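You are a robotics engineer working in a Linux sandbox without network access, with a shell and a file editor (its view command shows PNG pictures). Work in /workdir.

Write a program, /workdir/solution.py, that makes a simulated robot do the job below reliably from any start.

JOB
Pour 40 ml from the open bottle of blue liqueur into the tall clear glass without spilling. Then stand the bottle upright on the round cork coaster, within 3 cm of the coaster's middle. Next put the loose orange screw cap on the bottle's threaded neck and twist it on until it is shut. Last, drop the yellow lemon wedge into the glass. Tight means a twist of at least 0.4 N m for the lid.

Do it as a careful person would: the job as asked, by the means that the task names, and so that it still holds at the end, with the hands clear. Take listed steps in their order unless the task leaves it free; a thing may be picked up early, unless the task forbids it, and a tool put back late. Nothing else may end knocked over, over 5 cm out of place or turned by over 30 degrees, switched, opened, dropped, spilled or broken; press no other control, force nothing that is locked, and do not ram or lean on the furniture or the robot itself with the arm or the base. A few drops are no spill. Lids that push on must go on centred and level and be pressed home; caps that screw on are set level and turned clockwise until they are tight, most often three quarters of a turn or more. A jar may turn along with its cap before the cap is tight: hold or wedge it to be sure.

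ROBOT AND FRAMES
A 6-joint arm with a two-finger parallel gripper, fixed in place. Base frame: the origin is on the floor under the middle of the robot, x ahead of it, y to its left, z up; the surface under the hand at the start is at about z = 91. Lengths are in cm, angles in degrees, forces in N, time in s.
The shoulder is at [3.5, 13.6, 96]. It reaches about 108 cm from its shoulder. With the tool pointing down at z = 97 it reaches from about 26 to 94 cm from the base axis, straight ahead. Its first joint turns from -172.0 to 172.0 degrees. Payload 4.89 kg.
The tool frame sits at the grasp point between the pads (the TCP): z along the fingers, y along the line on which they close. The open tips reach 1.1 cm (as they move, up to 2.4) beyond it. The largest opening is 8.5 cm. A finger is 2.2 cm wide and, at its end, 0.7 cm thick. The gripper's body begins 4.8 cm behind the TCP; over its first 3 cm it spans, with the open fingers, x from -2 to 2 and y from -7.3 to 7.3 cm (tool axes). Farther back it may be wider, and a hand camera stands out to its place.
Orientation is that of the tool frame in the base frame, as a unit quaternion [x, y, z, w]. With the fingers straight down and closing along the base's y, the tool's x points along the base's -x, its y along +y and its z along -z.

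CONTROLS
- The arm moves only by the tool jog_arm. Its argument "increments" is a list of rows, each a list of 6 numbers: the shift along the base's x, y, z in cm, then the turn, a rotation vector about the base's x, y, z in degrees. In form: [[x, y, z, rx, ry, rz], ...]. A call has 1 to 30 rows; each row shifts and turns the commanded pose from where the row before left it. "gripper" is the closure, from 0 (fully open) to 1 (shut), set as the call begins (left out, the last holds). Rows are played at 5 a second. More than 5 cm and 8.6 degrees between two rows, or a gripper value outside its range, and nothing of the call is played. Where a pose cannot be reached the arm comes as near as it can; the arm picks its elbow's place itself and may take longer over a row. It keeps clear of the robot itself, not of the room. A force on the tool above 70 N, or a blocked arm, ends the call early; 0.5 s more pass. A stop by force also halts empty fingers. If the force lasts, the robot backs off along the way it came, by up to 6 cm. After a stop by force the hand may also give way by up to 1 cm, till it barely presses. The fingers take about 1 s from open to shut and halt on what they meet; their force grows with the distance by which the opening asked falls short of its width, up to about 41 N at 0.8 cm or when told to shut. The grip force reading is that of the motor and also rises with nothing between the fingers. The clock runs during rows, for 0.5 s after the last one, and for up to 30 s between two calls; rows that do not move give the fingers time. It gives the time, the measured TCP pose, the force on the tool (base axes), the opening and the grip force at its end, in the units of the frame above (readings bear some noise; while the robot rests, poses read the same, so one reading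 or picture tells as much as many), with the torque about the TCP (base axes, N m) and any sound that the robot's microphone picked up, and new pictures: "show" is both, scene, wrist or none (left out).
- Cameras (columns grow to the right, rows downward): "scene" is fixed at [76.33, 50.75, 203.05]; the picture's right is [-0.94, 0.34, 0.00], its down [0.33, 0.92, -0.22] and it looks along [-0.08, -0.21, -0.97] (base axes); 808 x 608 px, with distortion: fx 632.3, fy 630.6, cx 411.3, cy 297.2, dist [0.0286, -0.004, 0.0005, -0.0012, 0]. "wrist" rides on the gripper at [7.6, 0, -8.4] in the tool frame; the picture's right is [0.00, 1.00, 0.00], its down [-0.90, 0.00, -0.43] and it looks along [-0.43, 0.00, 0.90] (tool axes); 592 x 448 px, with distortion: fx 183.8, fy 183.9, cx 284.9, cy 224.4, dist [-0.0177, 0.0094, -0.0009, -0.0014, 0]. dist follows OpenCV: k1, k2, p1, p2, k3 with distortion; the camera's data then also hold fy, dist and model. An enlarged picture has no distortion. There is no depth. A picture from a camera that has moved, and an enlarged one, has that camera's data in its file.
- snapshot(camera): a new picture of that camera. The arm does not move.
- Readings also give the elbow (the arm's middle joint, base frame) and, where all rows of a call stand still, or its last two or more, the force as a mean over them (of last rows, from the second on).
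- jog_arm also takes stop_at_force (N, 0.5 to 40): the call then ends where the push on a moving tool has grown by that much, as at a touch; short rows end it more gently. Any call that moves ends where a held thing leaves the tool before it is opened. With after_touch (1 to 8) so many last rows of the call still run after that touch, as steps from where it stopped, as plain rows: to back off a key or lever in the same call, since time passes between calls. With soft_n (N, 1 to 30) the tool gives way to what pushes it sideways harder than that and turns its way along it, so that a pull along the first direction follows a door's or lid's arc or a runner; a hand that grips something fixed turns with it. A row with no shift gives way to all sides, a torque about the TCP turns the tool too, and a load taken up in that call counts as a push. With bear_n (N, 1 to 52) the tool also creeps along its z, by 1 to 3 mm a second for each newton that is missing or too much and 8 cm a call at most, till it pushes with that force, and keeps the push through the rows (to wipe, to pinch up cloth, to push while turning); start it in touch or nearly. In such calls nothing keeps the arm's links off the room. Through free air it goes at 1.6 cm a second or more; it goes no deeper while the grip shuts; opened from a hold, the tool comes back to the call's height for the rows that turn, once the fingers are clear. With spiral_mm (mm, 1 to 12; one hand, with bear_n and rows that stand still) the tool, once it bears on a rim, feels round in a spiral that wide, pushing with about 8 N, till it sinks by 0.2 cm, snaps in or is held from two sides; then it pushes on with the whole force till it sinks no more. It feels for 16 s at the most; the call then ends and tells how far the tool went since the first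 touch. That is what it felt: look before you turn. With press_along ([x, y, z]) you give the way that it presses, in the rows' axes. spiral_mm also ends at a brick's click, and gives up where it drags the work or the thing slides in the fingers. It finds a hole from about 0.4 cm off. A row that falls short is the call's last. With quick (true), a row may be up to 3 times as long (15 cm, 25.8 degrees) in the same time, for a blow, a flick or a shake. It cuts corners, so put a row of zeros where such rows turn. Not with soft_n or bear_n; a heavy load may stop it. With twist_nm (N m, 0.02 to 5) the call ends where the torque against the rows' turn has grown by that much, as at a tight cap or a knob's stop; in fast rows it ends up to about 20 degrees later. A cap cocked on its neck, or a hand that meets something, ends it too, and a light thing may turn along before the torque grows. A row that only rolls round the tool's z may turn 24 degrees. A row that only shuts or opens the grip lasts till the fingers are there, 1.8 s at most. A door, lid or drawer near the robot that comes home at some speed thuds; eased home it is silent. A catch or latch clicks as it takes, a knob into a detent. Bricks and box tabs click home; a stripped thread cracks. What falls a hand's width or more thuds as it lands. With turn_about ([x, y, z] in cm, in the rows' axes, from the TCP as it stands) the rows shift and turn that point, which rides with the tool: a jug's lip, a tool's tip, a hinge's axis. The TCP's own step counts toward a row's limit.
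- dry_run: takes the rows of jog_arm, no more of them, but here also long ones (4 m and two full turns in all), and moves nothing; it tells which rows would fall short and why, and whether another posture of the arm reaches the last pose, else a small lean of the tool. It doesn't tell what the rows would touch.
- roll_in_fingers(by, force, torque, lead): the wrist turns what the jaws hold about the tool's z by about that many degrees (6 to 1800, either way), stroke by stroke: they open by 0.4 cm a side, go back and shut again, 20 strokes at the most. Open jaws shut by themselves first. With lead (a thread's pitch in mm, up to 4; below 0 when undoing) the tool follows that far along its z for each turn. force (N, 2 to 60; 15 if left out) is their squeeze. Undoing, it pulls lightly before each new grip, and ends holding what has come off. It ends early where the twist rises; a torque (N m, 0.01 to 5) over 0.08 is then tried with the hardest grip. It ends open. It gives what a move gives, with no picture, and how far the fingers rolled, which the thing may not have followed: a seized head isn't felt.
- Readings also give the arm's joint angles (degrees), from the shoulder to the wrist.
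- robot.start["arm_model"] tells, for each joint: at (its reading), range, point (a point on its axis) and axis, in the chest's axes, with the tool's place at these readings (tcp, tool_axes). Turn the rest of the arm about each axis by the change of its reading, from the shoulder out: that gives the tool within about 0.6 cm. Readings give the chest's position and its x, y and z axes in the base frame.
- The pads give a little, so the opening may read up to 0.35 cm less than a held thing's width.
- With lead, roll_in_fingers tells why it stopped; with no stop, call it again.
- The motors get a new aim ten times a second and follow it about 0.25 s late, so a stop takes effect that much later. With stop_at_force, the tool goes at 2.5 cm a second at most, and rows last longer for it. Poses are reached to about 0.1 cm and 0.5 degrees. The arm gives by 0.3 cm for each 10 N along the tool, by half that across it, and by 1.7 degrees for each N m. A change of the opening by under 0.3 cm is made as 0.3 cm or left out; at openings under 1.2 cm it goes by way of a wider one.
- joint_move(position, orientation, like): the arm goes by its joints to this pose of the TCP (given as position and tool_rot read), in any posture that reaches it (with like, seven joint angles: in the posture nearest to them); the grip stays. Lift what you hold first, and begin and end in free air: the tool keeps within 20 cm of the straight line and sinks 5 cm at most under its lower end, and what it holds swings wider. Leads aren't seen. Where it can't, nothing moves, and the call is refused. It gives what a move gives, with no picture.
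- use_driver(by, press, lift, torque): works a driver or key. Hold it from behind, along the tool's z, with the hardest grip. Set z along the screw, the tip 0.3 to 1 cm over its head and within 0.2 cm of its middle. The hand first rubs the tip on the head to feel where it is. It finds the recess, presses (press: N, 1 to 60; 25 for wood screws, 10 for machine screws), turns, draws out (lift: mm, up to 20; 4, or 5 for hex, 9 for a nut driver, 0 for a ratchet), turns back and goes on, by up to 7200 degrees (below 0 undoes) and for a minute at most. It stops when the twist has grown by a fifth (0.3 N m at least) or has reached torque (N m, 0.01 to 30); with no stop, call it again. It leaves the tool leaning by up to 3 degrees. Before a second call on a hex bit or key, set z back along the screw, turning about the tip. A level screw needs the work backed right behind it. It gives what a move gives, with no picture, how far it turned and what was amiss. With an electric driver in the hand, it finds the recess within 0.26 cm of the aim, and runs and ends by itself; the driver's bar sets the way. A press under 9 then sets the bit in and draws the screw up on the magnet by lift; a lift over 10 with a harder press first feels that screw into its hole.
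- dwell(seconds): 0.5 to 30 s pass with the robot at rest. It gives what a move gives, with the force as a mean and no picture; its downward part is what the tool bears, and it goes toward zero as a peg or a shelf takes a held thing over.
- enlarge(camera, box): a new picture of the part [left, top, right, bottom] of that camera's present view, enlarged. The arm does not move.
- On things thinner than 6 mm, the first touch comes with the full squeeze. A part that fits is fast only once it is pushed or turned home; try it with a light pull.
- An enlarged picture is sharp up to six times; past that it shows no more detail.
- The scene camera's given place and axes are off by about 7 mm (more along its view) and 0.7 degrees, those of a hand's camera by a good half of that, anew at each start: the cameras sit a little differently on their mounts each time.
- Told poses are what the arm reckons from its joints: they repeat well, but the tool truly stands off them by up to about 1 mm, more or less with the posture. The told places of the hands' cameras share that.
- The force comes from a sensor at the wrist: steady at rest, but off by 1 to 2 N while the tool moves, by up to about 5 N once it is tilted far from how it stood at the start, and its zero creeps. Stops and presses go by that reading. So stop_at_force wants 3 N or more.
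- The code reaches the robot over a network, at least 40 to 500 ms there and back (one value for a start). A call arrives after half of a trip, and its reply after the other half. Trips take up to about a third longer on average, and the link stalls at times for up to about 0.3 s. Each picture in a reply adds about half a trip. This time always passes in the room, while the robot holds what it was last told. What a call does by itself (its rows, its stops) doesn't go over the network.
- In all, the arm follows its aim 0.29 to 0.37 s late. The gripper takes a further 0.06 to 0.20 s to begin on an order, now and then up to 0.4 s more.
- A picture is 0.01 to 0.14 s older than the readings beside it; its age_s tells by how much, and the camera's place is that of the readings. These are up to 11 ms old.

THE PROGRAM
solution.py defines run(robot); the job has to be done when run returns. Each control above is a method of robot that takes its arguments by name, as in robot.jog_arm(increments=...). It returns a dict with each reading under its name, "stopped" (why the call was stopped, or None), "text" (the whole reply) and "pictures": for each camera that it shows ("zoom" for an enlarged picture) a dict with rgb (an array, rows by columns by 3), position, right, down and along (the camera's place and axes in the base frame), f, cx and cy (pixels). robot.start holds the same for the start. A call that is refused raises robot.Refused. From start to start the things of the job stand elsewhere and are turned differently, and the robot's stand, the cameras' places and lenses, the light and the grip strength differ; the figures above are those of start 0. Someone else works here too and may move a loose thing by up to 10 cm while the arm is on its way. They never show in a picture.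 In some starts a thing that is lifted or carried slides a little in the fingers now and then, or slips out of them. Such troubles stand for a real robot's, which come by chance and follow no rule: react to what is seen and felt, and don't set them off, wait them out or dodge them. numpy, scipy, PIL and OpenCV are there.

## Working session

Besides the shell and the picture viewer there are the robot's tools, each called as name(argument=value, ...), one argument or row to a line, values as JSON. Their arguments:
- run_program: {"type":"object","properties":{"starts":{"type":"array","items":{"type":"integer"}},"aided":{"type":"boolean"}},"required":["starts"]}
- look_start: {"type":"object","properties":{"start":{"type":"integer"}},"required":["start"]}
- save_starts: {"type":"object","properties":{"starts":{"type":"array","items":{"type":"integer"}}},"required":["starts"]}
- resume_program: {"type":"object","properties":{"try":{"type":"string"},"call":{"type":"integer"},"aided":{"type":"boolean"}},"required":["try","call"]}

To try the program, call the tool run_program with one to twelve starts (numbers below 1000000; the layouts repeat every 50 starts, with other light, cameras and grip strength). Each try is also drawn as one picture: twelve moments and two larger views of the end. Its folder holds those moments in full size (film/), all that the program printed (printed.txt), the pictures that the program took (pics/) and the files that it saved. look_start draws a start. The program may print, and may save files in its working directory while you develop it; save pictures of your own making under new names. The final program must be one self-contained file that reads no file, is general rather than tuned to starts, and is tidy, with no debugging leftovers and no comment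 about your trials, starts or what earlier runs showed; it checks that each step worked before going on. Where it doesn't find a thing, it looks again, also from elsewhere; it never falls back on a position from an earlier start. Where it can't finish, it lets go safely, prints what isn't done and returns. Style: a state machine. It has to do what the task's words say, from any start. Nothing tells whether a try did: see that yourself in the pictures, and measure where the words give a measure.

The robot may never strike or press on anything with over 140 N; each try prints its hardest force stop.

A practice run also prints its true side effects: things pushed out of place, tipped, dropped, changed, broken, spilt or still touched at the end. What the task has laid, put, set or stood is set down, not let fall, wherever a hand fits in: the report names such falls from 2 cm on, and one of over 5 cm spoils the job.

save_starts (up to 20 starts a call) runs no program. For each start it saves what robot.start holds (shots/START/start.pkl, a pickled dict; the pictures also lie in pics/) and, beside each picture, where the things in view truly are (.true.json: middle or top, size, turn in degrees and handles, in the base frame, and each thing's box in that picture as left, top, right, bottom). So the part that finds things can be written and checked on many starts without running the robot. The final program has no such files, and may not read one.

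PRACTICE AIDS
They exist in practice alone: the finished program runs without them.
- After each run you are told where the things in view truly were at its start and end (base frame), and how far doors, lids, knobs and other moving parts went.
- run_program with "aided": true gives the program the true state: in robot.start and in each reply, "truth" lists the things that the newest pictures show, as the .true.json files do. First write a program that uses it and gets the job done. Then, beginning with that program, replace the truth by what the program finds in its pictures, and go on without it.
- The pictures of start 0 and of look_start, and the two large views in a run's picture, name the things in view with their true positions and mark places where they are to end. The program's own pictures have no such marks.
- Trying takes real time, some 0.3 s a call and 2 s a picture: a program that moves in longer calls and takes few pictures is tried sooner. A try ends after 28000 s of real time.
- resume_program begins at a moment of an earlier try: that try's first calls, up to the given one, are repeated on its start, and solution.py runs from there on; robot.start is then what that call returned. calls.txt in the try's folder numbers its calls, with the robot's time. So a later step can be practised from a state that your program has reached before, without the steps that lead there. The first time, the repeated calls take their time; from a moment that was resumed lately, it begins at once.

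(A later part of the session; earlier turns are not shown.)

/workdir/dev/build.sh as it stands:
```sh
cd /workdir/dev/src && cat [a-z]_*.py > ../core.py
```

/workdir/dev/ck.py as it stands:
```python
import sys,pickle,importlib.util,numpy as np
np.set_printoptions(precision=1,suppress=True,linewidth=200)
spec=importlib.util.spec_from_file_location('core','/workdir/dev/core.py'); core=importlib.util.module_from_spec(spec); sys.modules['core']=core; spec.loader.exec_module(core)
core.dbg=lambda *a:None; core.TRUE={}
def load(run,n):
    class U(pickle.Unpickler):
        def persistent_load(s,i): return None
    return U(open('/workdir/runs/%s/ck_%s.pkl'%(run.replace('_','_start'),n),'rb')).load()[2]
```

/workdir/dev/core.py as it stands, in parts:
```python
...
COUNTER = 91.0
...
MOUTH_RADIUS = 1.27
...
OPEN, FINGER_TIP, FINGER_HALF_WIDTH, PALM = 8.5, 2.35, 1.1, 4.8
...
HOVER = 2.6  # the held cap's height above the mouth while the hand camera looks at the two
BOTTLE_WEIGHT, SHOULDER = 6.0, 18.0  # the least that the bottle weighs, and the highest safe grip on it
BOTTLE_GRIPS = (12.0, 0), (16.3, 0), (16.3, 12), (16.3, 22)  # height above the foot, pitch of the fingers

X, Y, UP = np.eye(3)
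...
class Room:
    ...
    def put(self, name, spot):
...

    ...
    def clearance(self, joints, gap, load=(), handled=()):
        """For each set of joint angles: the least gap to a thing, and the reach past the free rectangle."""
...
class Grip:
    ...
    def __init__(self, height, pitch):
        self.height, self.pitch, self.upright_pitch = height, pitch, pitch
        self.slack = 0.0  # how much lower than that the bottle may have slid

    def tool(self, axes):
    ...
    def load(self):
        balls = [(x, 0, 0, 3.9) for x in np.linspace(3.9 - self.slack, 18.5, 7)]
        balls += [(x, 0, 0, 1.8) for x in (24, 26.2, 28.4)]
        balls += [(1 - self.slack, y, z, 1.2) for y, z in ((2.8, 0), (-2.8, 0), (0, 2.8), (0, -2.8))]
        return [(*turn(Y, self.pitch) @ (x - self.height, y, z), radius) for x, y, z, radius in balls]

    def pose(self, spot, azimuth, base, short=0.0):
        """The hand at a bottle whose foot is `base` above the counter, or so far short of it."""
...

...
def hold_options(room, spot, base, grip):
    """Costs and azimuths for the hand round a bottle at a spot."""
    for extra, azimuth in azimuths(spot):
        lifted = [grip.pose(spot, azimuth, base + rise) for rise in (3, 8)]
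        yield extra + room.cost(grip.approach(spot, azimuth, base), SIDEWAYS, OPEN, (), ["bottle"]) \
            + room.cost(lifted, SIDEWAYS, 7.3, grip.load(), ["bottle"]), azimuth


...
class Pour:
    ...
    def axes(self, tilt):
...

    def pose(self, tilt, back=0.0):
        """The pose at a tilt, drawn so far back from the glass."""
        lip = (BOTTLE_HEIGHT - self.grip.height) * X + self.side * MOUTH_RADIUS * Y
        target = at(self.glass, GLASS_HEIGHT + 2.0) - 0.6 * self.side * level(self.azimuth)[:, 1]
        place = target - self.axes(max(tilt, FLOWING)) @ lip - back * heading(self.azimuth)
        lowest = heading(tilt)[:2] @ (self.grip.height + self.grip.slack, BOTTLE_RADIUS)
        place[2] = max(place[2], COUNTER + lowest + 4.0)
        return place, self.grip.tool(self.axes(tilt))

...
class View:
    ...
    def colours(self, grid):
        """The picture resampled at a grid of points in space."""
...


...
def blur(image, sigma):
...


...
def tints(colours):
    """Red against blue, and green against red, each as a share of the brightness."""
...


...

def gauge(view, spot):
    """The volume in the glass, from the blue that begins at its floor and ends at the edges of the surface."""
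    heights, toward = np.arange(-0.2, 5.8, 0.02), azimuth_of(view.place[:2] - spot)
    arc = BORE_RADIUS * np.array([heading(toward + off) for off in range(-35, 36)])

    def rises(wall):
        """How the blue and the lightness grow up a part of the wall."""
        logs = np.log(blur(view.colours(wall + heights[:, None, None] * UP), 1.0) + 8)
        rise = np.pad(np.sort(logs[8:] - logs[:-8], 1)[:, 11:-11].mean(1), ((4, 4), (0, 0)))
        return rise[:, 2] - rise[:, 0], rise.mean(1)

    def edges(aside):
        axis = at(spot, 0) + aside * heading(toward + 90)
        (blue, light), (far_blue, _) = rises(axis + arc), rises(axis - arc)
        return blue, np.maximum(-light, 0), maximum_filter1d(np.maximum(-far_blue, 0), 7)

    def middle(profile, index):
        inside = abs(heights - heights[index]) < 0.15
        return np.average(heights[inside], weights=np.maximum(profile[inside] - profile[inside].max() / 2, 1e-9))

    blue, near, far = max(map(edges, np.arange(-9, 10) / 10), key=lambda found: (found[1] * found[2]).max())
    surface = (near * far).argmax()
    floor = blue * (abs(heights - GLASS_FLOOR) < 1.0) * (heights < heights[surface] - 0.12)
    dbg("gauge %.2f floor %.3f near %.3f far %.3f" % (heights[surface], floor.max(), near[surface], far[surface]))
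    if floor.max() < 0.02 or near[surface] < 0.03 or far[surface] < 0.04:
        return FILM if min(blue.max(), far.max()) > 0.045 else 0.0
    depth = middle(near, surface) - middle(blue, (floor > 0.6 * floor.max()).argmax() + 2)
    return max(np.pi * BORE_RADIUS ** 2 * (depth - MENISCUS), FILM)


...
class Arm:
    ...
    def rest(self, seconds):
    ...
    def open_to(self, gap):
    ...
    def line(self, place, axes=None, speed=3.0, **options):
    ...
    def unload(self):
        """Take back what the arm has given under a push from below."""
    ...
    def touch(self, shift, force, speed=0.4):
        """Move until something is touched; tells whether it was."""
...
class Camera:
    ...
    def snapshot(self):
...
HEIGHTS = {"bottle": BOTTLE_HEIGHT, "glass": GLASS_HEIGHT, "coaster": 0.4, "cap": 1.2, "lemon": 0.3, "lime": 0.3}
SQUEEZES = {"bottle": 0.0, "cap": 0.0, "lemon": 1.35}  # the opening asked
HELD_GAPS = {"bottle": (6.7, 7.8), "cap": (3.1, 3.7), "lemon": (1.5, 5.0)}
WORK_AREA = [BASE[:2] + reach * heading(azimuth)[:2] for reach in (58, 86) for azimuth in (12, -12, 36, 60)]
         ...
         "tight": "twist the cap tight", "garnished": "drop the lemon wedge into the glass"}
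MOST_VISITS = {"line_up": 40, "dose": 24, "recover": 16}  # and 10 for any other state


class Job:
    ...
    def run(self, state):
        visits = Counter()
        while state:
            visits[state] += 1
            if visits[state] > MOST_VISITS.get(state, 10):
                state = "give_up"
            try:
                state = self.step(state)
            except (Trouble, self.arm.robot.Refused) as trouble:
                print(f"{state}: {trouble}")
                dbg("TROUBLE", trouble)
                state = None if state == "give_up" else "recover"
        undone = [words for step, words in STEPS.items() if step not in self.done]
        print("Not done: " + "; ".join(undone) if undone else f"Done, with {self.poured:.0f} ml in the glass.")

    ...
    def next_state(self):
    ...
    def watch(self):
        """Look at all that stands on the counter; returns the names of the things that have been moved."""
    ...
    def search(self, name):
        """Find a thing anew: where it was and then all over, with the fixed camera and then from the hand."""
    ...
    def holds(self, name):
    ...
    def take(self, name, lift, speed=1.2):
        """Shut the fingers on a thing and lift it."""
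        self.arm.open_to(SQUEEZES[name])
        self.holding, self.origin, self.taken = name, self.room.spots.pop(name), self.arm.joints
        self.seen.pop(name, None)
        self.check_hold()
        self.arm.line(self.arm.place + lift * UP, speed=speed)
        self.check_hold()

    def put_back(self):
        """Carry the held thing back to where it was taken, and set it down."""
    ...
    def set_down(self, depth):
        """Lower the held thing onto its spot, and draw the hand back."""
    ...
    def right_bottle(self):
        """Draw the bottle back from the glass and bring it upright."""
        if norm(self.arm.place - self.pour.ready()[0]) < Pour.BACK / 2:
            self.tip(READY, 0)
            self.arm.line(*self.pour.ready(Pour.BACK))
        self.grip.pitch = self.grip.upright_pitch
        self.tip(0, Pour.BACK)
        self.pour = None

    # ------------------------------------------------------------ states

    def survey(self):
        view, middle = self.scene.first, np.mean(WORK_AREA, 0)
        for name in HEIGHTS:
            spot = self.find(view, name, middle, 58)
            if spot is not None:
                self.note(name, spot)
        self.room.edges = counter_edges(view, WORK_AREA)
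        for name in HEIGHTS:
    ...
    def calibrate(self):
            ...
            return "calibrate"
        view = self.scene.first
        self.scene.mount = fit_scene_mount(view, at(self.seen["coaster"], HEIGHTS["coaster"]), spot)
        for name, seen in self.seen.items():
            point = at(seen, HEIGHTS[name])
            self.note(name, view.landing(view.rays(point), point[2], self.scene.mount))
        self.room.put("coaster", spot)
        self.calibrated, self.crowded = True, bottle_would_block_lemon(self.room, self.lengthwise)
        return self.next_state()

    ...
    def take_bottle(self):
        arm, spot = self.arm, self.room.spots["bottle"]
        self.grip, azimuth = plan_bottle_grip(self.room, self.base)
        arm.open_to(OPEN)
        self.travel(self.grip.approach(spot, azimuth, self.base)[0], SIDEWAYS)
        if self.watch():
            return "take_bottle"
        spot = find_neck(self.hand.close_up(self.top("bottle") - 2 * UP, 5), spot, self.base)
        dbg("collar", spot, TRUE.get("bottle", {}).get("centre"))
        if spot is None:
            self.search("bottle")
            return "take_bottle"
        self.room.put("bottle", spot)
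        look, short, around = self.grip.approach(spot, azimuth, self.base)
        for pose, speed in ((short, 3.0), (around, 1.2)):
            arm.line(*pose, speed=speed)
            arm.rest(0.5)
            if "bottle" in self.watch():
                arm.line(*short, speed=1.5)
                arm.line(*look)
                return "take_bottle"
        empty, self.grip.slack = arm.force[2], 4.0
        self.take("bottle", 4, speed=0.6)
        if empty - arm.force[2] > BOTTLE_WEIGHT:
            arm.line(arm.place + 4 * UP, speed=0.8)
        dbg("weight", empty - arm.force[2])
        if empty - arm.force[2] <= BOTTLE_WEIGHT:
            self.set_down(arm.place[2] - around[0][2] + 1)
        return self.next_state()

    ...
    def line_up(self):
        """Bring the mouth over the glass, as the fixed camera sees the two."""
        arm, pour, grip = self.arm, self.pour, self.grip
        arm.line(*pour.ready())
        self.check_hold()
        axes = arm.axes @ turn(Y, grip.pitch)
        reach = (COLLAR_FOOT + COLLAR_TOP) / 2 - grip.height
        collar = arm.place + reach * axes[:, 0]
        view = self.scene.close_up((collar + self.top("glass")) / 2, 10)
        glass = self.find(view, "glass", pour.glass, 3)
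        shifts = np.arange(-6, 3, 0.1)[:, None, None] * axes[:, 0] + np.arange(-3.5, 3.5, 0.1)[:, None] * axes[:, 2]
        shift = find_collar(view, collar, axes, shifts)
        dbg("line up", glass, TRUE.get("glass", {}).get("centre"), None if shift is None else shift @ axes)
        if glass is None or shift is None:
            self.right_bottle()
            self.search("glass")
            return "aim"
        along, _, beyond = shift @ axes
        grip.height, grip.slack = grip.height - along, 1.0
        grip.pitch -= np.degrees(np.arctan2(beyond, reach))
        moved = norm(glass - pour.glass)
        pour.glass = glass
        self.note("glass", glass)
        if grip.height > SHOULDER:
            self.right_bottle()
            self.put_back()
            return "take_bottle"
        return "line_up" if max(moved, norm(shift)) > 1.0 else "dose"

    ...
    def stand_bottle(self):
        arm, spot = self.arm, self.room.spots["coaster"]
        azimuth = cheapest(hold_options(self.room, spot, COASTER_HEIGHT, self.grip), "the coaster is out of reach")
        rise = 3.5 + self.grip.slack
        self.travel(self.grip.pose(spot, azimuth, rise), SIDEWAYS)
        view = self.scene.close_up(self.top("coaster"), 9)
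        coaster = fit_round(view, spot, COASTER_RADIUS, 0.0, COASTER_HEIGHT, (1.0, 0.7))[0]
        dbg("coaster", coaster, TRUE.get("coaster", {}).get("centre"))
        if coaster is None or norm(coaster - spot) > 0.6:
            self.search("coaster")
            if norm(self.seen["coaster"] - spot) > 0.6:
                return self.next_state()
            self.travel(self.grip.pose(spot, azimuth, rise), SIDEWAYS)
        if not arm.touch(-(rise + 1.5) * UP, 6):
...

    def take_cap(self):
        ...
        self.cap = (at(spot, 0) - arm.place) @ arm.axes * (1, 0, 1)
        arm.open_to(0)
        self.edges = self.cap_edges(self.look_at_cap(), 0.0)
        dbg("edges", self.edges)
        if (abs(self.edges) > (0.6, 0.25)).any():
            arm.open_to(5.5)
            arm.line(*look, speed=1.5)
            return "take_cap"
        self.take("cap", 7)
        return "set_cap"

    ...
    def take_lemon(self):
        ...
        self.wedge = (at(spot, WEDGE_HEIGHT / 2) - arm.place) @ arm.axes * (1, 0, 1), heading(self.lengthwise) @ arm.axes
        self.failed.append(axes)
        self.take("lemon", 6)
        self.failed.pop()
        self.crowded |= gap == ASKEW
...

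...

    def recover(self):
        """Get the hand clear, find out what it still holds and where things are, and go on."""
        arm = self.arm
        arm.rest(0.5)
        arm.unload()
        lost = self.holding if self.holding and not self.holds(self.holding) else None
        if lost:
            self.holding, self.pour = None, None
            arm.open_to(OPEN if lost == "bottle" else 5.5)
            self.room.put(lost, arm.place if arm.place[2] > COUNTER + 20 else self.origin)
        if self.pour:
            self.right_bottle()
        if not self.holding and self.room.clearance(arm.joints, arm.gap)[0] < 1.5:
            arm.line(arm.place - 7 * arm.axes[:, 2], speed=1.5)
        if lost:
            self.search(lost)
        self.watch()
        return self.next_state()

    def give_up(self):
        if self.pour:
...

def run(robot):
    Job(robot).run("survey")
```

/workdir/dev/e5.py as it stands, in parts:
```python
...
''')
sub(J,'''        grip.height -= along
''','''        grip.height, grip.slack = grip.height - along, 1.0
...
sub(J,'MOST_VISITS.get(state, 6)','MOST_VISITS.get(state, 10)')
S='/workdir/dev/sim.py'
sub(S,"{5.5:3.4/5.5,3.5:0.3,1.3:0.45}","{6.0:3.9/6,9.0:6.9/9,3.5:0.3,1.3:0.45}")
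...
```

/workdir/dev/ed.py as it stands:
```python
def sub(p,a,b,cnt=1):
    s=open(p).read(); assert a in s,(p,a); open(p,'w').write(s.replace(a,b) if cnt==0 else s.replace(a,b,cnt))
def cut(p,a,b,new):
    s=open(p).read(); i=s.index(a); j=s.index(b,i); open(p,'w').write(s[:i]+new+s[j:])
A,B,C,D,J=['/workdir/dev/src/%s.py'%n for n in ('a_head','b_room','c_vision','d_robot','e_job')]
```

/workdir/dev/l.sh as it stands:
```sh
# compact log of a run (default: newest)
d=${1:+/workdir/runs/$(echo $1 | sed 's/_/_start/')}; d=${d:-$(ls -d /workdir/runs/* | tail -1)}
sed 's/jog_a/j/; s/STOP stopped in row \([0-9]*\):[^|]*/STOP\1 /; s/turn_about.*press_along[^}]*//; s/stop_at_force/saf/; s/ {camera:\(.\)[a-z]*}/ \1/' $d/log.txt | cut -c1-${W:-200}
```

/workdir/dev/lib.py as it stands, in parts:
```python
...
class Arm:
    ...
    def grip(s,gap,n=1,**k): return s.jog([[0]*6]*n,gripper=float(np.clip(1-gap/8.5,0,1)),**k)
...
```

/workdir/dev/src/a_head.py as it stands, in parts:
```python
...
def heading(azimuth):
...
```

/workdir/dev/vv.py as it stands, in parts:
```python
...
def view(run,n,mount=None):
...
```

```bash
cd /workdir/dev; cat > e1.py <<'EOF'
from ed import *
sub(A,'''BOTTLE_WEIGHT, SHOULDER = 6.0, 18.0  # the least that the bottle weighs, and the highest safe grip on it
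''','''SHOULDER, SLACK = 18.0, 1.5  # the highest safe grip on the bottle, and how far it may have slid down unnoticed
''')
sub(B,'''        self.slack = 0.0  # how much lower than that the bottle may have slid
''','')
sub(B,'3.9 - self.slack','3.9 - SLACK'); sub(B,'1 - self.slack','1 - SLACK'); sub(B,'self.grip.slack','SLACK')
sub(B,'for rise in (3, 8)]','for rise in (4.5, 8)]')
sub(C,'''def gauge(view, spot):''','''def bottle_pattern(view, place, axes):
    """The tints of the label and the liqueur of the upright bottle in a hand at that pose."""
    up, across = np.meshgrid(np.arange(-4.5, 7, 0.1), np.arange(-2.5, 2.5, 0.1))
    return blur(tints(view.colours(place + up[..., None] * UP + across[..., None] * axes[:, 1]))[0], 2).ravel()


def gauge(view, spot):''')
sub(J,'''SQUEEZES = {"bottle": 0.0, "cap": 0.0, "lemon": 1.35}  # the opening asked
''','')
sub(J,'''# and 10 for any other state
''','''# and 10 for any other state
AFTER_TROUBLE = {"give_up": "let_go", "let_go": None}  # and "recover" after any other state
''')
sub(J,'state = None if state == "give_up" else "recover"','state = AFTER_TROUBLE.get(state, "recover")')
sub(J,'''        """Shut the fingers on a thing and lift it."""
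        self.arm.open_to(SQUEEZES[name])
''','''        """Lift the thing that the fingers have shut on."""
''')
cut(J,'        empty, self.grip.slack','        return self.next_state()','''        arm.open_to(0)
        gripped = bottle_pattern(self.hand.snapshot(), arm.place, arm.axes)
        self.take("bottle", 8, speed=0.8)
        likeness = np.corrcoef(gripped, bottle_pattern(self.hand.snapshot(), arm.place, arm.axes))[0, 1]
        dbg("likeness", likeness)
        if likeness < 0.8:
            print("The bottle has slid in the fingers: taking it afresh.")
            self.set_down(9)
''')
sub(J,'grip.height, grip.slack = grip.height - along, 1.0','grip.height -= along')
sub(J,'rise = 3.5 + self.grip.slack','rise = 3.5 + SLACK')
sub(J,'''        self.failed.append(axes)
''','''        self.failed.append(axes)
        arm.open_to(PINCH)
''')
sub(A,'''HOVER =''','''PINCH = 1.35  # the opening asked for a hold on the wedge
HOVER =''')
cut(J,'    def recover(self):','def run(robot)','''    def recover(self):
        """Find out what the hand still holds and where things are, and go on."""
        lost = self.clear_hand()
        if lost:
            self.search(lost)
        self.watch()
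        return self.next_state()

    def give_up(self):
        self.clear_hand()
        if self.holding:
            self.put_back()

    def let_go(self):
        self.clear_hand()
        if self.holding:
            self.set_down(self.arm.place[2] - COUNTER)


''')
sub(J,'''    # ------------------------------------------------------------ states
''','''    def clear_hand(self):
        """Take the hand off what it touches; returns the name of a thing that has slipped from the fingers."""
        arm = self.arm
        arm.rest(0.5)
        arm.unload()
        lost = self.holding if self.holding and not self.holds(self.holding) else None
        if lost == "bottle" and arm.gap > 2 * MOUTH_RADIUS and not self.pour:
            arm.touch(-8 * UP, 6)
        if lost:
            self.holding, self.pour = None, None
            arm.open_to(OPEN if lost == "bottle" else 5.5)
            self.room.put(lost, arm.place if arm.place[2] > COUNTER + 20 else self.origin)
        if self.pour:
            self.right_bottle()
        if not self.holding and self.room.clearance(arm.joints, arm.gap)[0] < 1.5:
            arm.line(arm.place - 7 * arm.axes[:, 2], speed=1.5)
        return lost

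    # ------------------------------------------------------------ states
''')
EOF
python e1.py && sh build.sh; grep -n slack core.py; cat sim.py
```

```text
"""kinematic dry run of the whole state machine: python sim.py first last [shake]"""
import sys,json,glob,time,io,contextlib
from ck import *
from core import *
from multiprocessing import Pool
SH={'blue curacao bottle':'bottle','tall glass':'glass','coaster':'coaster','lemon wedge':'lemon','lid':'cap','lime wedge':'lime'}
class Refused(Exception): pass
class Dummy:
    def __getattr__(s,n): return s
    def __call__(s,*a,**k): return s
def one(arg):
    L,seed=arg; rng=np.random.default_rng(1000*L+seed)
    start=pickle.load(open('/workdir/shots/%d/start.pkl'%L,'rb')); start.pop('truth',None)
    class R: pass
    R.start=start; R.Refused=Refused
    job=Job(R); arm=job.arm; log=[]; W=dict(CACHE[L]['spots']); lw=[CACHE[L]['lw']]; job.room.edges=CACHE[L]['edges']; st={'gap':9,'past':0,'n':0,'t':0,'flips':0}
    if seed:
        while True:
            k=rng.choice(['bottle','glass','coaster','lemon','cap']); p=W[k]+rng.uniform(4,10)*heading(rng.uniform(0,360))[:2]
            if all(norm(p-v)>POSTS[k][0][0]+POSTS[n][0][0]+1 for n,v in W.items() if n!=k) and norm(p-BASE[:2])<100: break
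        W[k]=p; log.append('moved %s %s'%(k,p))
    def jog(rows,gripper=None,turn_about=None,**o):
        arm.stopped=False; st['n']+=1; arm.time+=0.2*len(rows)+0.8
        if gripper is not None:
            arm.gap=OPEN*(1-gripper)
            if arm.gap<1.4: arm.gap={'take_bottle':7.3,'take_cap':3.4,'take_lemon':1.8}[st['state']]
        if 'bear_n' in o and turn_about is not None and not st.get('sunk'): arm.place=arm.place-1.6*UP; st['sunk']=1
        for r in np.array(rows,float):
            T=turn(r[3:],1); place=arm.place+r[:3]
            if turn_about is not None: place=place+turn_about-T@turn_about; turn_about=T@turn_about
            axes=T@arm.axes; q=joints_for(place,axes,np.sign(arm.joints[4]))
            if q is None or abs(q-arm.joints).max()>45:
                if st['state']!='calibrate' or q is None: log.append('SHORT %s %s'%(st['state'],arm.joints.round())); return
            arm.place,arm.axes,arm.joints=place,axes,q
            skip={'take_bottle':['bottle'],'stand_bottle':['bottle','coaster'],'take_cap':['cap'],'set_cap':['bottle'],'tighten_cap':['bottle'],'take_lemon':['lemon'],'shift_lemon':['lemon'],'draw_coaster':['coaster']}.get(st['state'],[])
            if st['state'] in('dose','line_up','aim','drop_lemon'): skip=['glass']
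            if 'tight' in job.done and st['state']=='tighten_cap': skip=[]
            if st['state'] in('take_lemon','shift_lemon') and 'stood' in job.done: skip=['lemon']
            g,past=job.room.clearance(q,arm.gap,job.load() if job.holding=='bottle' and arm.place[2]>job.grip.height+job.grip.slack+93 else (),skip)
            c,rad=job.room.balls(q,arm.gap,job.load()); c=c[0]
            for n in('glass','bottle'):
                if n in job.room.spots and n not in skip:
                    for pr,ph in POSTS[n]:
                        b,a=norm(c[:,:2]-W[n],axis=1)-pr,c[:,2]-COUNTER-ph; g=(np.where((a>0)&(b>0),np.hypot(a,b),np.maximum(a,b))-rad).min()
                        if g<st['gap']: st['gap'],st['where']=g,st['state']+':'+n
            st['past']=max(st['past'],past[0])
        arm.force=np.array([0,0,-10.5 if job.holding=='bottle' else 60 if st['state']=='tighten_cap' else 0])
        if st['state']=='tighten_cap' and len(rows)==13: arm.torque=np.array([0,0,.6])
    def touch(shift,force,speed=0):
        jog([[*(shift*{6.0:3.9/6,9.0:6.9/9,3.5:0.3,1.3:0.45}.get(round(norm(shift),1),0.8)),0,0,0]]); return True
    def drive(q): arm.joints=q; arm.place,arm.axes,_=skeleton(q); st['flips']+=1
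    arm.jog,arm.touch,arm.drive=jog,touch,drive
    def rest(s): arm.time+=s; arm.force=np.array([0,0,-10.5 if job.holding else 60 if st['state']=='tighten_cap' else 0])
    arm.rest=rest; arm.unload=lambda:None
    for cam in(job.scene,job.hand): cam.snapshot=cam.close_up=Dummy()
    def find(view,name,spot,half):
        if name=='lemon': job.lengthwise=lw[0]
        return W[name].copy() if name in W and abs(W[name]-spot).max()<half+2 else None
    job.find=find; job.cap_edges=lambda v,s:np.array([s,s]); job.find_capped=lambda:W['bottle']
    core.find_neck=lambda v,s,b:np.array(s[:2]); core.fit_round=lambda v,s,*a:(s,None); core.find_collar=lambda *a:np.zeros(3)
    core.fit_hand_mount=lambda s,spot:(np.zeros(6),spot,0); core.fit_scene_mount=lambda *a:np.zeros(6); core.counter_edges=lambda *a:CACHE[L]['edges']
    core.gauge=lambda *a:job.poured+20; core.holds_wedge=core.coaster_edge_shows=lambda *a:True
    if hasattr(job,'gauge'): job.gauge=Dummy(); job.gauge.read=core.gauge
    note=job.note
    def noted(name,spot):
        if st['state'] in('stand_bottle','shift_lemon','give_up'):
            if name=='lemon': lw[0]=azimuth_of(arm.axes[:,1])+90
            W[name]=np.array(spot[:2])
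        note(name,spot)
    job.note=noted; step=job.step; seq=[]
    def stepped(s):
        st['state']=s; seq.append(s); t=time.process_time()
        if s=='draw_coaster':
            try: P=plan_drawing(job.room)
            except Trouble: log.append('TROUBLE draw'); raise
            d=P[1][0]-P[0][0]; g=W['coaster']+(d*(1-0.9/norm(d)))[:2]; log.append('lean %.0f'%np.degrees(np.arccos(min(1,-P[0][1][2,2])))); log.append('draw %.1f'%norm(g-W['coaster'])); W['coaster']=g
        if s=='aim' and 'grip' not in st: st['grip']=(job.grip.height,job.grip.pitch)
        try: return step(s)
        except Trouble as e: log.append('TROUBLE %s %s'%(s,e)); raise
        finally: st['t']=max(st['t'],time.process_time()-t)
    job.step=stepped
    with contextlib.redirect_stdout(io.StringIO()): job.run('survey')
    ok=len(job.done)==5; odd=not ok or any(l.startswith(('TR','SH')) for l in log) or st['gap']<0.3 or st['past']>8
    return ok,odd,'%d/%d %s grip%s gap %.1f %s past %.0f cpu %.0f %s%s'%(L,seed,'ok' if ok else 'FAIL',st.get('grip'),st['gap'],st.get('where'),st['past'],st['t'],'shift ' if 'shift_lemon' in seq else '','; '.join(list(dict.fromkeys(log))[:4]))
def layout(L):
    import t8; r,q,T=t8.room_of(L); return dict(spots=r.spots,lw=T['lemon wedge']['yaw'],edges=r.edges)
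try: CACHE=pickle.load(open('/workdir/dev/layouts.pkl','rb'))
except FileNotFoundError: CACHE=[layout(L) for L in range(50)]; pickle.dump(CACHE,open('/workdir/dev/layouts.pkl','wb'))
if __name__=='__main__':
    jobs=[(L,s) for L in eval(sys.argv[1]) for s in eval(sys.argv[2])] if sys.argv[2]!='-' else eval(sys.argv[1])
    with Pool() as p: res=p.map(one,jobs,1)
    for t in [t for ok,odd,t in sorted(res,key=lambda r:r[0]) if odd or len(sys.argv)>3][:25]: print(t[:200])
    print(sum(r[0] for r in res),'of',len(res))
```

```bash
cd /workdir/dev; python - <<'EOF'
from ed import *
S='/workdir/dev/sim.py'
sub(S,'job.grip.slack+93','SLACK+93')
sub(S,'{6.0:3.9/6,9.0:6.9/9,','{6.5:4.4/6.5,9.0:8/9,12.0:11/12,')
sub(S,'    core.gauge=lambda',"    core.bottle_pattern=lambda *a:np.arange(5.)\n    core.gauge=lambda")
sub(S,'    if seed:\n','    if seed>0:\n')
sub(S,'1000*L+seed','1000*L+abs(seed)')
sub(S,'core.find_neck=lambda v,s,b:np.array(s[:2]);','''
    def neck(v,s,b):
        if seed<0 and st['state']=='stand_bottle' and not st.get('again'): st['again']=1; return np.array(s[:2])+1.5*heading(rng.uniform(0,360))[:2]
        return np.array(s[:2])
    core.find_neck=neck;'''.lstrip(' ').lstrip('\n').lstrip(' '))
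EOF
time OMP_NUM_THREADS=1 python sim.py "range(50)" "[0,-1]"
```

```text
20/0 ok grip(16.3, 12) gap 0.1 take_bottle:glass past 0 cpu 2 
20/-1 ok grip(16.3, 12) gap 0.1 take_bottle:glass past 0 cpu 2 
33/0 ok grip(12.0, 0) gap 0.3 take_bottle:glass past 5 cpu 2 
33/-1 ok grip(12.0, 0) gap 0.3 take_bottle:glass past 5 cpu 2 
100 of 100
real	6m20.966s
user	12m27.413s
sys	0m3.146s
```

run_program(
  starts=[122,141,142,144,145,146,147,128,120,172],
  aided=true,
)

```text
start 122: the program ran to its end; ended at 360 s after 153 calls; force stops 0; side effects: none; picture: runs/060_start122/film.png
truly, at the start (base frame, cm): blue curacao bottle middle [43.3, 32.7, 105.9], turned 64.0 degrees; tall glass middle [97.6, 37.7, 98.5], turned 128.0 degrees; coaster middle [81.9, 28.9, 91.3], turned -173.0 degrees; lemon wedge middle [96.9, 23.4, 91.9], turned 151.0 degrees
truly, at the end (base frame, cm): blue curacao bottle middle [77.6, 27.1, 106.5], turned 52.0 degrees; tall glass middle [97.6, 37.7, 98.5], turned 128.0 degrees; coaster middle [77.9, 27.3, 91.3], turned 179.0 degrees; lid middle [77.6, 27.1, 120.5], turned -59.0 degrees
truly, parts that move: top bar sink unit drawer slides from 0 (shut) to 475 (open) mm: 0 at the start, 0 to 0 on the way, 0 at the end; second bar sink unit drawer slides from 0 (shut) to 475 (open) mm: 0 at the start, 0 to 0 on the way, 0 at the end
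Done, with 39 ml in the glass.

start 141: the program ran to its end; ended at 290 s after 137 calls; force stops 0; side effects: none; picture: runs/060_start141/film.png
truly, at the start (base frame, cm): blue curacao bottle middle [63.6, 30.7, 105.9], turned -119.0 degrees; tall glass middle [80.3, 19.4, 98.5], turned -150.0 degrees; coaster middle [38.6, 21.1, 91.3], turned 58.0 degrees; lemon wedge middle [90.5, 4.1, 91.9], turned -16.0 degrees
truly, at the end (base frame, cm): blue curacao bottle middle [38.5, 21.1, 106.5], turned -64.0 degrees; tall glass middle [80.3, 19.4, 98.5], turned -150.0 degrees; coaster middle [38.6, 21.1, 91.3], turned 53.0 degrees; lemon wedge middle [79.6, 18.9, 93.3], turned 3.0 degrees; lid middle [38.5, 21.1, 120.5], turned 74.0 degrees
truly, parts that move: top bar sink unit drawer slides from 0 (shut) to 475 (open) mm: 0 at the start, 0 to 0 on the way, 0 at the end; second bar sink unit drawer slides from 0 (shut) to 475 (open) mm: 0 at the start, 0 to 0 on the way, 0 at the end
Done, with 51 ml in the glass.

start 142: the program ran to its end; ended at 261 s after 132 calls; force stops 0; side effects: none; picture: runs/060_start142/film.png
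truly, at the start (base frame, cm): blue curacao bottle middle [73.0, 43.3, 105.9], turned 118.0 degrees; tall glass middle [93.2, 19.3, 98.5], turned -169.0 degrees; coaster middle [53.5, 13.0, 91.3], turned 134.0 degrees; lemon wedge middle [90.1, -8.8, 91.9], turned -22.0 degrees
truly, at the end (base frame, cm): blue curacao bottle middle [53.1, 13.0, 106.5], turned 23.0 degrees; tall glass middle [93.2, 19.3, 98.5], turned -169.0 degrees; coaster middle [53.4, 13.0, 91.3], turned 131.0 degrees; lemon wedge middle [92.3, 18.6, 93.3], turned 49.0 degrees; lime wedge middle [102.1, 10.0, 91.9], turned -135.0 degrees; lid middle [53.1, 13.0, 120.5], turned -66.0 degrees
truly, parts that move: top bar sink unit drawer slides from 0 (shut) to 475 (open) mm: 0 at the start, 0 to 0 on the way, 0 at the end; second bar sink unit drawer slides from 0 (shut) to 475 (open) mm: 0 at the start, 0 to 0 on the way, 0 at the end
Done, with 39 ml in the glass.

start 144: the program ran to its end; ended at 271 s after 125 calls; force stops 0; side effects: none; picture: runs/060_start144/film.png
truly, at the start (base frame, cm): blue curacao bottle middle [66.0, 61.9, 105.9], turned -120.0 degrees; tall glass middle [78.3, 38.1, 98.5], turned 41.0 degrees; coaster middle [51.3, 22.7, 91.3], turned 136.0 degrees; lemon wedge middle [71.8, 2.6, 91.9], turned 143.0 degrees
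truly, at the end (base frame, cm): blue curacao bottle middle [51.0, 22.5, 106.5], turned 162.0 degrees; tall glass middle [78.3, 38.1, 98.5], turned 41.0 degrees; coaster middle [51.3, 22.7, 91.3], turned 133.0 degrees; lemon wedge middle [77.6, 37.3, 93.3], turned -153.0 degrees
truly, parts that move: top bar sink unit drawer slides from 0 (shut) to 475 (open) mm: 0 at the start, 0 to 0 on the way, 0 at the end; second bar sink unit drawer slides from 0 (shut) to 475 (open) mm: 0 at the start, 0 to 0 on the way, 0 at the end
Done, with 39 ml in the glass.

start 145: the program ran to its end; ended at 314 s after 131 calls; force stops 0; side effects: none; picture: runs/060_start145/film.png
truly, at the start (base frame, cm): blue curacao bottle middle [75.7, 40.9, 105.9], turned 13.0 degrees; tall glass middle [88.8, 45.8, 98.5], turned 60.0 degrees; coaster middle [36.6, 23.1, 91.3], turned -36.0 degrees; lemon wedge middle [58.4, 23.8, 91.9], turned 1.0 degrees
truly, at the end (base frame, cm): blue curacao bottle middle [36.3, 23.2, 106.5], turned 69.0 degrees; tall glass middle [88.8, 45.8, 98.5], turned 60.0 degrees; lemon wedge middle [88.1, 46.2, 93.2], turned 126.0 degrees
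truly, parts that move: top bar sink unit drawer slides from 0 (shut) to 475 (open) mm: 0 at the start, 0 to 0 on the way, 0 at the end; second bar sink unit drawer slides from 0 (shut) to 475 (open) mm: 0 at the start, 0 to 0 on the way, 0 at the end
Done, with 40 ml in the glass.

start 146: the program ran to its end; ended at 307 s after 145 calls; force stops 0; side effects: none; picture: runs/060_start146/film.png
truly, at the start (base frame, cm): blue curacao bottle middle [33.8, 41.6, 105.9], turned 58.0 degrees; tall glass middle [89.9, 9.0, 98.5], turned 86.0 degrees; coaster middle [67.0, 25.2, 91.3], turned -57.0 degrees; lemon wedge middle [68.3, -4.1, 91.9], turned -7.0 degrees
truly, at the end (base frame, cm): blue curacao bottle middle [66.5, 24.7, 106.5], turned -112.0 degrees; tall glass middle [89.9, 9.0, 98.5], turned 86.0 degrees; coaster middle [67.0, 25.2, 91.3], turned -64.0 degrees; lid middle [66.5, 24.7, 120.5], turned -13.0 degrees; lime wedge middle [93.2, -0.2, 91.9], turned -135.0 degrees
truly, parts that move: top bar sink unit drawer slides from 0 (shut) to 475 (open) mm: 0 at the start, 0 to 0 on the way, 0 at the end; second bar sink unit drawer slides from 0 (shut) to 475 (open) mm: 0 at the start, 0 to 0 on the way, 0 at the end
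Done, with 39 ml in the glass.

start 147: the program ran to its end; ended at 335 s after 168 calls; force stops 0; side effects: none; picture: runs/060_start147/film.png
truly, at the start (base frame, cm): blue curacao bottle middle [59.2, 54.4, 105.9], turned -116.0 degrees; tall glass middle [71.1, 22.9, 98.5], turned -76.0 degrees; coaster middle [45.9, 44.3, 91.3], turned -161.0 degrees; lemon wedge middle [80.5, -7.7, 91.9], turned -172.0 degrees
truly, at the end (base frame, cm): blue curacao bottle middle [45.9, 44.4, 106.5], turned -159.0 degrees; tall glass middle [71.1, 22.9, 98.5], turned -76.0 degrees; coaster middle [45.9, 44.4, 91.3], turned -164.0 degrees; lid middle [45.9, 44.4, 120.5], turned 116.0 degrees
truly, parts that move: top bar sink unit drawer slides from 0 (shut) to 475 (open) mm: 0 at the start, 0 to 0 on the way, 0 at the end; second bar sink unit drawer slides from 0 (shut) to 475 (open) mm: 0 at the start, 0 to 0 on the way, 0 at the end
drop_lemon: the lemon is nowhere to be seen
CRASH ~~~~~~~~~~~~^^
  File "/workdir/dev/core.py", line 1556, in take_lemon
    before, planned = self.room.spots["lemon"], self.lengthwise
                      ~~~~~~~~~~~~~~~^^^^^^^^^
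KeyError: 'lemon'

start 128: the program ran to its end; ended at 314 s after 151 calls; force stops 0; side effects: none; picture: runs/060_start128/film.png
truly, at the start (base frame, cm): blue curacao bottle middle [46.6, 52.3, 105.9], turned 117.0 degrees; tall glass middle [91.2, 52.9, 98.5], turned 90.0 degrees; coaster middle [74.5, 41.9, 91.3], turned 33.0 degrees; lemon wedge middle [95.2, 4.7, 91.9], turned -139.0 degrees
truly, at the end (base frame, cm): blue curacao bottle middle [70.3, 36.8, 106.5], turned 82.0 degrees; tall glass middle [91.2, 52.9, 98.5], turned 90.0 degrees; coaster middle [70.4, 36.7, 91.3], turned 28.0 degrees; lemon wedge middle [91.1, 52.9, 93.3], turned -146.0 degrees; lid middle [70.3, 36.8, 120.5], turned -29.0 degrees
truly, parts that move: top bar sink unit drawer slides from 0 (shut) to 475 (open) mm: 0 at the start, 0 to 0 on the way, 0 at the end; second bar sink unit drawer slides from 0 (shut) to 475 (open) mm: 0 at the start, 0 to 0 on the way, 0 at the end
Done, with 41 ml in the glass.

start 120: the program ran to its end; ended at 352 s after 154 calls; force stops 0; side effects: none; picture: runs/060_start120/film.png
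truly, at the start (base frame, cm): blue curacao bottle middle [82.7, 46.6, 105.9], turned 129.0 degrees; tall glass middle [72.4, 43.0, 98.5], turned 146.0 degrees; coaster middle [76.9, 19.7, 91.3], turned -43.0 degrees; lemon wedge middle [84.7, -5.4, 91.9], turned 102.0 degrees
truly, at the end (base frame, cm): blue curacao bottle middle [76.8, 19.2, 106.5], turned 65.0 degrees; tall glass middle [72.4, 43.0, 98.5], turned 146.0 degrees; coaster middle [76.8, 19.6, 91.3], turned -47.0 degrees; lemon wedge middle [71.4, 42.7, 93.3], turned -165.0 degrees; lid middle [76.8, 19.2, 120.5], turned -28.0 degrees
truly, parts that move: top bar sink unit drawer slides from 0 (shut) to 475 (open) mm: 0 at the start, 0 to 0 on the way, 0 at the end
Done, with 39 ml in the glass.

start 172: the program ran to its end; ended at 470 s after 214 calls; force stops 0; side effects: none; picture: runs/060_start172/film.png
truly, at the start (base frame, cm): blue curacao bottle middle [43.3, 32.7, 105.9], turned 64.0 degrees; tall glass middle [97.6, 37.7, 98.5], turned 128.0 degrees; coaster middle [81.9, 28.9, 91.3], turned -173.0 degrees; lemon wedge middle [96.9, 23.4, 91.9], turned 151.0 degrees
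truly, at the end (base frame, cm): blue curacao bottle middle [77.7, 27.2, 106.5], turned 60.0 degrees; tall glass middle [97.6, 37.7, 98.5], turned 128.0 degrees; coaster middle [77.8, 27.4, 91.3], turned 179.0 degrees
truly, parts that move: top bar sink unit drawer slides from 0 (shut) to 475 (open) mm: 0 at the start, 0 to 0 on the way, 0 at the end; second bar sink unit drawer slides from 0 (shut) to 475 (open) mm: 0 at the start, 0 to 0 on the way, 0 at the end
The bottle has slid in the fingers: taking it afresh.
The bottle has slid in the fingers: taking it afresh.
drop_lemon: the lemon is nowhere to be seen
CRASH ~~~~~~~~~~~~^^
  File "/workdir/dev/core.py", line 1556, in take_lemon
    before, planned = self.room.spots["lemon"], self.lengthwise
                      ~~~~~~~~~~~~~~~^^^^^^^^^
KeyError: 'lemon'
```

```bash
cd /workdir/dev; N=5 sh q.sh 060; W=190 sh l.sh 060_141 | grep -E "DOSE|gauge|line up|SLID"; W=170 sh l.sh 060_147 | sed -n '/STATE take_lemon/,$p' | head -36; W=170 sh l.sh 060_172 | sed -n '/STATE drop_lemon/,$p' | head -22
```

```text
== 060_start120: pourx10 CAP LEMON 
   ml: 0.0 0.0 15.8 19.8 23.4 30.9 31.5 37.2 37.9 39.3   [0. 0.34 0.49 0.56] proud -0.24  yellow 0.165 
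SLID bottle [-1.35 0.31 0.64] tilt 0 call 96
== 060_start122: draw_coaster take_lemon shift_lemon pourx4 CAP LEMON 
   ml: 5.4 20.6 27.6 39.5   [ 0. 0.31 0.38 0.43 0.61 0.39] proud   yellow 0.077 
MOVED coaster [81.9 28.9 91.3] [78. 27.4 91.3] tilt 0 hand [82.64, 29.18, 93.63]
coaster None [78.0, 27.4, 91.3]
SLID bottle [ 2.39 -0.05 -0.1 ] tilt 0 call 82
glass None [97.6, 37.7, 98.5]
search glass
== 060_start128: survey calibratex2 pourx8 CAP LEMON 
   ml: 0.0 0.0 10.6 22.6 29.9 36.3 38.2 40.8   [0. 0.16 0.34 0.48 0.53] proud -0.10  yellow 0.183 
MOVED coaster [74.5 41.9 91.3] [71.8 38.3 91.3] tilt 0 hand [71.11, 40.63, 97.94]
MOVED coaster [71.8 38.3 91.3] [70.6 36.7 91.3] tilt 0 hand None
SLID bottle [ 2.58 -0.07 0.1 ] tilt 0 call 88
SLID bottle [ 2.16 -0.11 0. ] tilt 1 call 89
SLID lemon [15.13 -0.17 4.3 ] tilt 147 call 148
== 060_start141: pourx8 CAP LEMON 
   ml: 0.0 12.0 25.8 31.7 32.0 34.1 37.7 51.1   [0. 0.43 0.53 0.53] proud -0.12  yellow 0.133 
SLID bottle [ 2.5 0. -0.07] tilt 62 call 55
SLID bottle [ 2.05 0.03 -0.18] tilt 84 call 75
SLID bottle [ 1.94 -0.15 0.04] tilt 0 call 85
SLID lemon [12.1 0.19 11.2 ] tilt 123 call 134
== 060_start142: pourx7 CAP LEMON 
   ml: 0.0 9.0 19.7 26.3 32.0 35.3 38.6   [0. 0.47 0.5 ] proud   yellow 0.101 
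== 060_start144: pourx6 CAP LEMON 
   ml: 0.0 14.4 30.7 35.8 36.6 38.9   [0. 0.47 0.5 ] proud   yellow 0.170 
== 060_start145: pourx7 CAP LEMON 
   ml: 0.0 0.0 17.0 25.0 29.2 36.2 40.2   [0. 0.52 0.5 ] proud   yellow 0.149 
SLID lemon [13.46 0.33 9.24] tilt 119 call 128
== 060_start146: pourx9 CAP LEMON 
   ml: 0.0 15.5 21.5 27.2 28.3 30.8 33.8 37.5 38.7   [0. 0.46 0.42 0.49 0.49] proud   yellow 0.163 
SLID bottle [2.83 0.19 0.07] tilt 1 call 28
SLID bottle [ 2.52 -0.06 0.11] tilt 83 call 33
SLID bottle [2.23 0.05 0.17] tilt 63 call 46
SLID bottle [ 1.94 -0.01 0.09] tilt 84 call 81
SLID bottle [2.17 0.24 0.1 ] tilt 1 call 85
== 060_start147: pourx8 CAP LEMON recover take_lemon 
   ml: 3.5 6.5 20.6 29.4 32.2 35.3 36.9 42.0   [0. 0.55 0.44] proud -0.14  yellow 0.020 
SLID lemon [11.86 0.33 11.52] tilt 138 call 136
search lemon
TROUBLE the lemon is nowhere to be seen
KeyError: 'lemon'
== 060_start172: draw_coaster take_lemon shift_lemon take_bottlex3 aim dosex5 CAP LEMON recover take_lemon 
   ml: 11.0 24.1 30.8 36.4 38.8   [0. 0.17 0.32 0.42 0.47 0.52] proud   yellow 0.021 
MOVED coaster [81.9 28.9 91.3] [78. 27.4 91.3] tilt 0 hand [82.58, 29.07, 93.65]
SLID bottle [ 2.04 -0. -0.19] tilt 62 call 112
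SLID bottle [ 1.63 -0.06 -0.33] tilt 1 call 119
SLID bottle [1.73 0. 0.07] tilt 0 call 122
search lemon
   > line up [80.34 19.12] [80.3, 19.4, 98.5] [-0.8  -0.    0.04]
   > gauge 0.04 floor 0.000 near 0.094 far 0.002
   > DOSE 82.86 3.70 0.0 past 1.36 wanted 18.5 predicted 17.5 got 0.0
   > line up [80.33 19.12] [80.3, 19.4, 98.5] [-0.    0.    0.04]
   > gauge 1.84 floor 0.064 near 0.215 far 0.155
   > DOSE 84.37 3.00 12.0 past 1.53 wanted 18.5 predicted 17.5 got 12.0
   > line up [80.34 19.11] [80.3, 19.4, 98.5] [ 0.01 -0.   -0.05]
   > gauge 2.32 floor 0.063 near 0.194 far 0.149
   > DOSE 84.70 2.80 25.8 past 1.24 wanted 13.2 predicted 12.3 got 13.8
   > line up [80.35 19.08] [80.3, 19.4, 98.5] [-0.09  0.   -0.08]
   > gauge 2.58 floor 0.063 near 0.182 far 0.150
   > DOSE 84.58 2.40 31.7 past 0.88 wanted 7.2 predicted 6.6 got 5.9
   > SLID bottle [ 2.5   0.   -0.07] tilt 62 call 55
   > line up [80.35 19.1 ] [80.3, 19.4, 98.5] [-0.09  0.    0.07]
   > gauge 2.56 floor 0.063 near 0.183 far 0.150
   > DOSE 84.24 3.60 32.0 past 0.37 wanted 4.6 predicted 2.7 got 0.3
   > line up [80.35 19.1 ] [80.3, 19.4, 98.5] [ 0.04  0.   -0.05]
   > gauge 2.68 floor 0.063 near 0.176 far 0.147
   > DOSE 84.29 3.60 34.1 past 0.30 wanted 4.4 predicted 2.0 got 2.0
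   > line up [80.35 19.11] [80.3, 19.4, 98.5] [-0.    0.    0.03]
   > gauge 2.78 floor 0.063 near 0.172 far 0.149
   > DOSE 84.45 3.60 37.7 past 0.41 wanted 3.5 predicted 3.1 got 3.6
   > line up [80.35 19.1 ] [80.3, 19.4, 98.5] [-0.    0.   -0.02]
   > SLID bottle [ 2.05  0.03 -0.18] tilt 84 call 75
   > gauge 3.34 floor 0.063 near 0.159 far 0.147
   > DOSE 84.39 3.40 51.1 past 0.29 wanted 1.9 predicted 1.8 got 13.4
   > SLID bottle [ 1.94 -0.15  0.04] tilt 0 call 85
   > SLID lemon [12.1   0.19 11.2 ] tilt 123 call 134
STATE take_lemon call 122
  #123 snaps s 
  #124 j3 {gripper:0.47} t254.8 p[37.94,38.81,130.96] F[0.41,0.59,-0.4] T[-0.07,0.07,-0.01] g4.49 
  #125 j25 t260.9 p[53.84,22.11,114.4] F[-0.3,0.2,-0.7] T[-0.03,-0.07,0.0] g4.49 
  #126 j25 t266.8 p[77.74,-7.85,99.39] F[-0.7,-1.2,-0.9] T[0.12,-0.14,0.09] g4.49 
  #127 enlar w 
   > lemon [80.54 -7.63] -170.64378125631484 [80.5, -7.7, 91.9] -172.0 lean 28.000000000000007
  #128 j4 t268.5 p[78.18,-7.97,99.38] F[-0.8,-2.1,-0.7] T[0.26,-0.14,0.14] g4.49 
  #129 j9 {saf:8} t271.9 p[79.9,-7.71,93.78] F[-0.4,-2.2,-0.3] T[0.26,-0.08,0.15] g4.49 
  #130 j3 {gripper:0.84} t274.1 p[79.91,-7.75,93.83] F[-0.37,-1.92,0.73] T[0.24,-0.09,0.13] g1.67 
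  #131 j9 t276.7 p[79.87,-7.73,99.75] F[-0.9,-1.9,-1.1] T[0.22,-0.18,0.13] g1.65  |lemon 80.5,-7.5,97.8 y-170 t4
   > HELD lemon [-0.34 -0.14  2.03] tilt 4 call 131
STATE drop_lemon call 131
  #132 j24 t282.9 p[76.71,7.53,106.84] F[0.0,-1.0,-0.8] T[0.11,-0.08,0.06] g1.65  |lemon 77.8,7.9,105.2 y-72 t48
  #133 j24 t288.5 p[69.86,21.25,114.7] F[1.5,-0.4,1.3] T[-0.16,0.14,0.15] g1.65  |lemon 70.9,22.8,113.7 y74 t79
  #134 j7 t290.7 p[69.84,21.32,109.6] F[1.2,0.7,0.8] T[-0.21,0.1,0.05] g1.61  |lemon 70.9,22.8,108.7 y75 t78
  #135 enlar s 
   > glass [70.81 22.74] [71.1, 22.9, 98.5]
  #136 j3 {gripper:0.52} t292.9 p[69.84,21.32,109.59] F[1.15,0.59,0.96] T[-0.21,0.08,0.03] g4.11 heard: thud  |lemon 70.2,22.5,93.1 y-95 t138
   > SLID lemon [11.86  0.33 11.52] tilt 138 call 136
  #137 j5 t294.7 p[69.74,21.27,114.71] F[0.3,0.6,0.9] T[-0.2,0.02,-0.02] g4.11 
  #138 j8 t297.2 p[72.48,9.86,131.02] F[0.5,-0.7,-0.1] T[0.0,0.01,0.05] g4.11 
  #139 enlar s 
   > yellow 0.020830981
   > search lemon
  #140 enlar s 
  #141 j9 t300.4 p[71.82,-13.48,131.08] F[0.0,-1.4,-0.4] T[0.08,-0.05,0.15] g4.11 
  #142 enlar s 
  #143 enlar s 
  #144 enlar s 
  #145 enlar s 
  #146 j7 t303.6 p[59.38,-14.33,140.97] F[-0.3,-3.1,0.1] T[0.24,-0.02,0.3] g4.11 
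  #147 enlar s 
  #148 enlar s 
  #149 enlar s 
  #150 j12 t307.6 p[58.31,11.09,116.98] F[-0.2,-0.3,-0.6] T[0.04,-0.06,0.01] g4.11 
STATE drop_lemon call 174
  #175 j18 t396.1 p[88.61,18.88,118.69] F[0.7,0.9,0.7] T[-0.15,0.08,0.01] g1.75  |lemon 89.1,19.5,117.1 y122 t20
  #176 j18 t400.6 p[96.99,36.27,114.06] F[1.4,2.9,0.5] T[-0.18,0.01,0.0] g1.75  |lemon 97.8,37.7,113.4 y62 t70
  #177 j7 t403.0 p[97.01,36.11,109.16] F[1.1,2.7,0.6] T[-0.2,0.02,-0.02] g1.75  |lemon 97.8,37.5,108.5 y61 t70
  #178 enlar s 
   > glass [97.71 37.71] [97.6, 37.7, 98.5]
  #179 j3 {gripper:0.5} t405.4 p[97.0,36.12,109.16] F[0.97,2.96,0.89] T[-0.23,0.03,-0.04] g4.22 heard: thud  |lemon 96.7,37.3,93.3 y-173 t131
   > SLID lemon [-14.58  -0.74   6.31] tilt 131 call 179
  #180 j5 t407.3 p[96.91,36.18,114.09] F[0.2,3.1,0.3] T[-0.17,-0.05,-0.17] g4.22 
  #181 j13 t411.0 p[93.09,21.17,141.06] F[1.4,3.1,0.6] T[-0.18,0.03,-0.08] g4.22 
  #182 enlar s 
   > yellow 0.021586644
   > search lemon
  #183 enlar s 
  #184 j18 t416.7 p[59.16,72.19,140.95] F[0.3,3.8,0.3] T[-0.23,-0.07,0.08] g4.22 
  #185 enlar s 
  #186 j14 t421.1 p[88.11,35.98,140.94] F[1.1,3.1,0.4] T[-0.16,0.01,-0.06] g4.22 
  #187 enlar s 
  #188 enlar s 
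  #189 j12 t425.7 p[56.97,56.28,140.98] F[0.8,3.7,0.2] T[-0.2,-0.03,0.05] g4.22 
  #190 enlar s 
  #191 enlar s 
```

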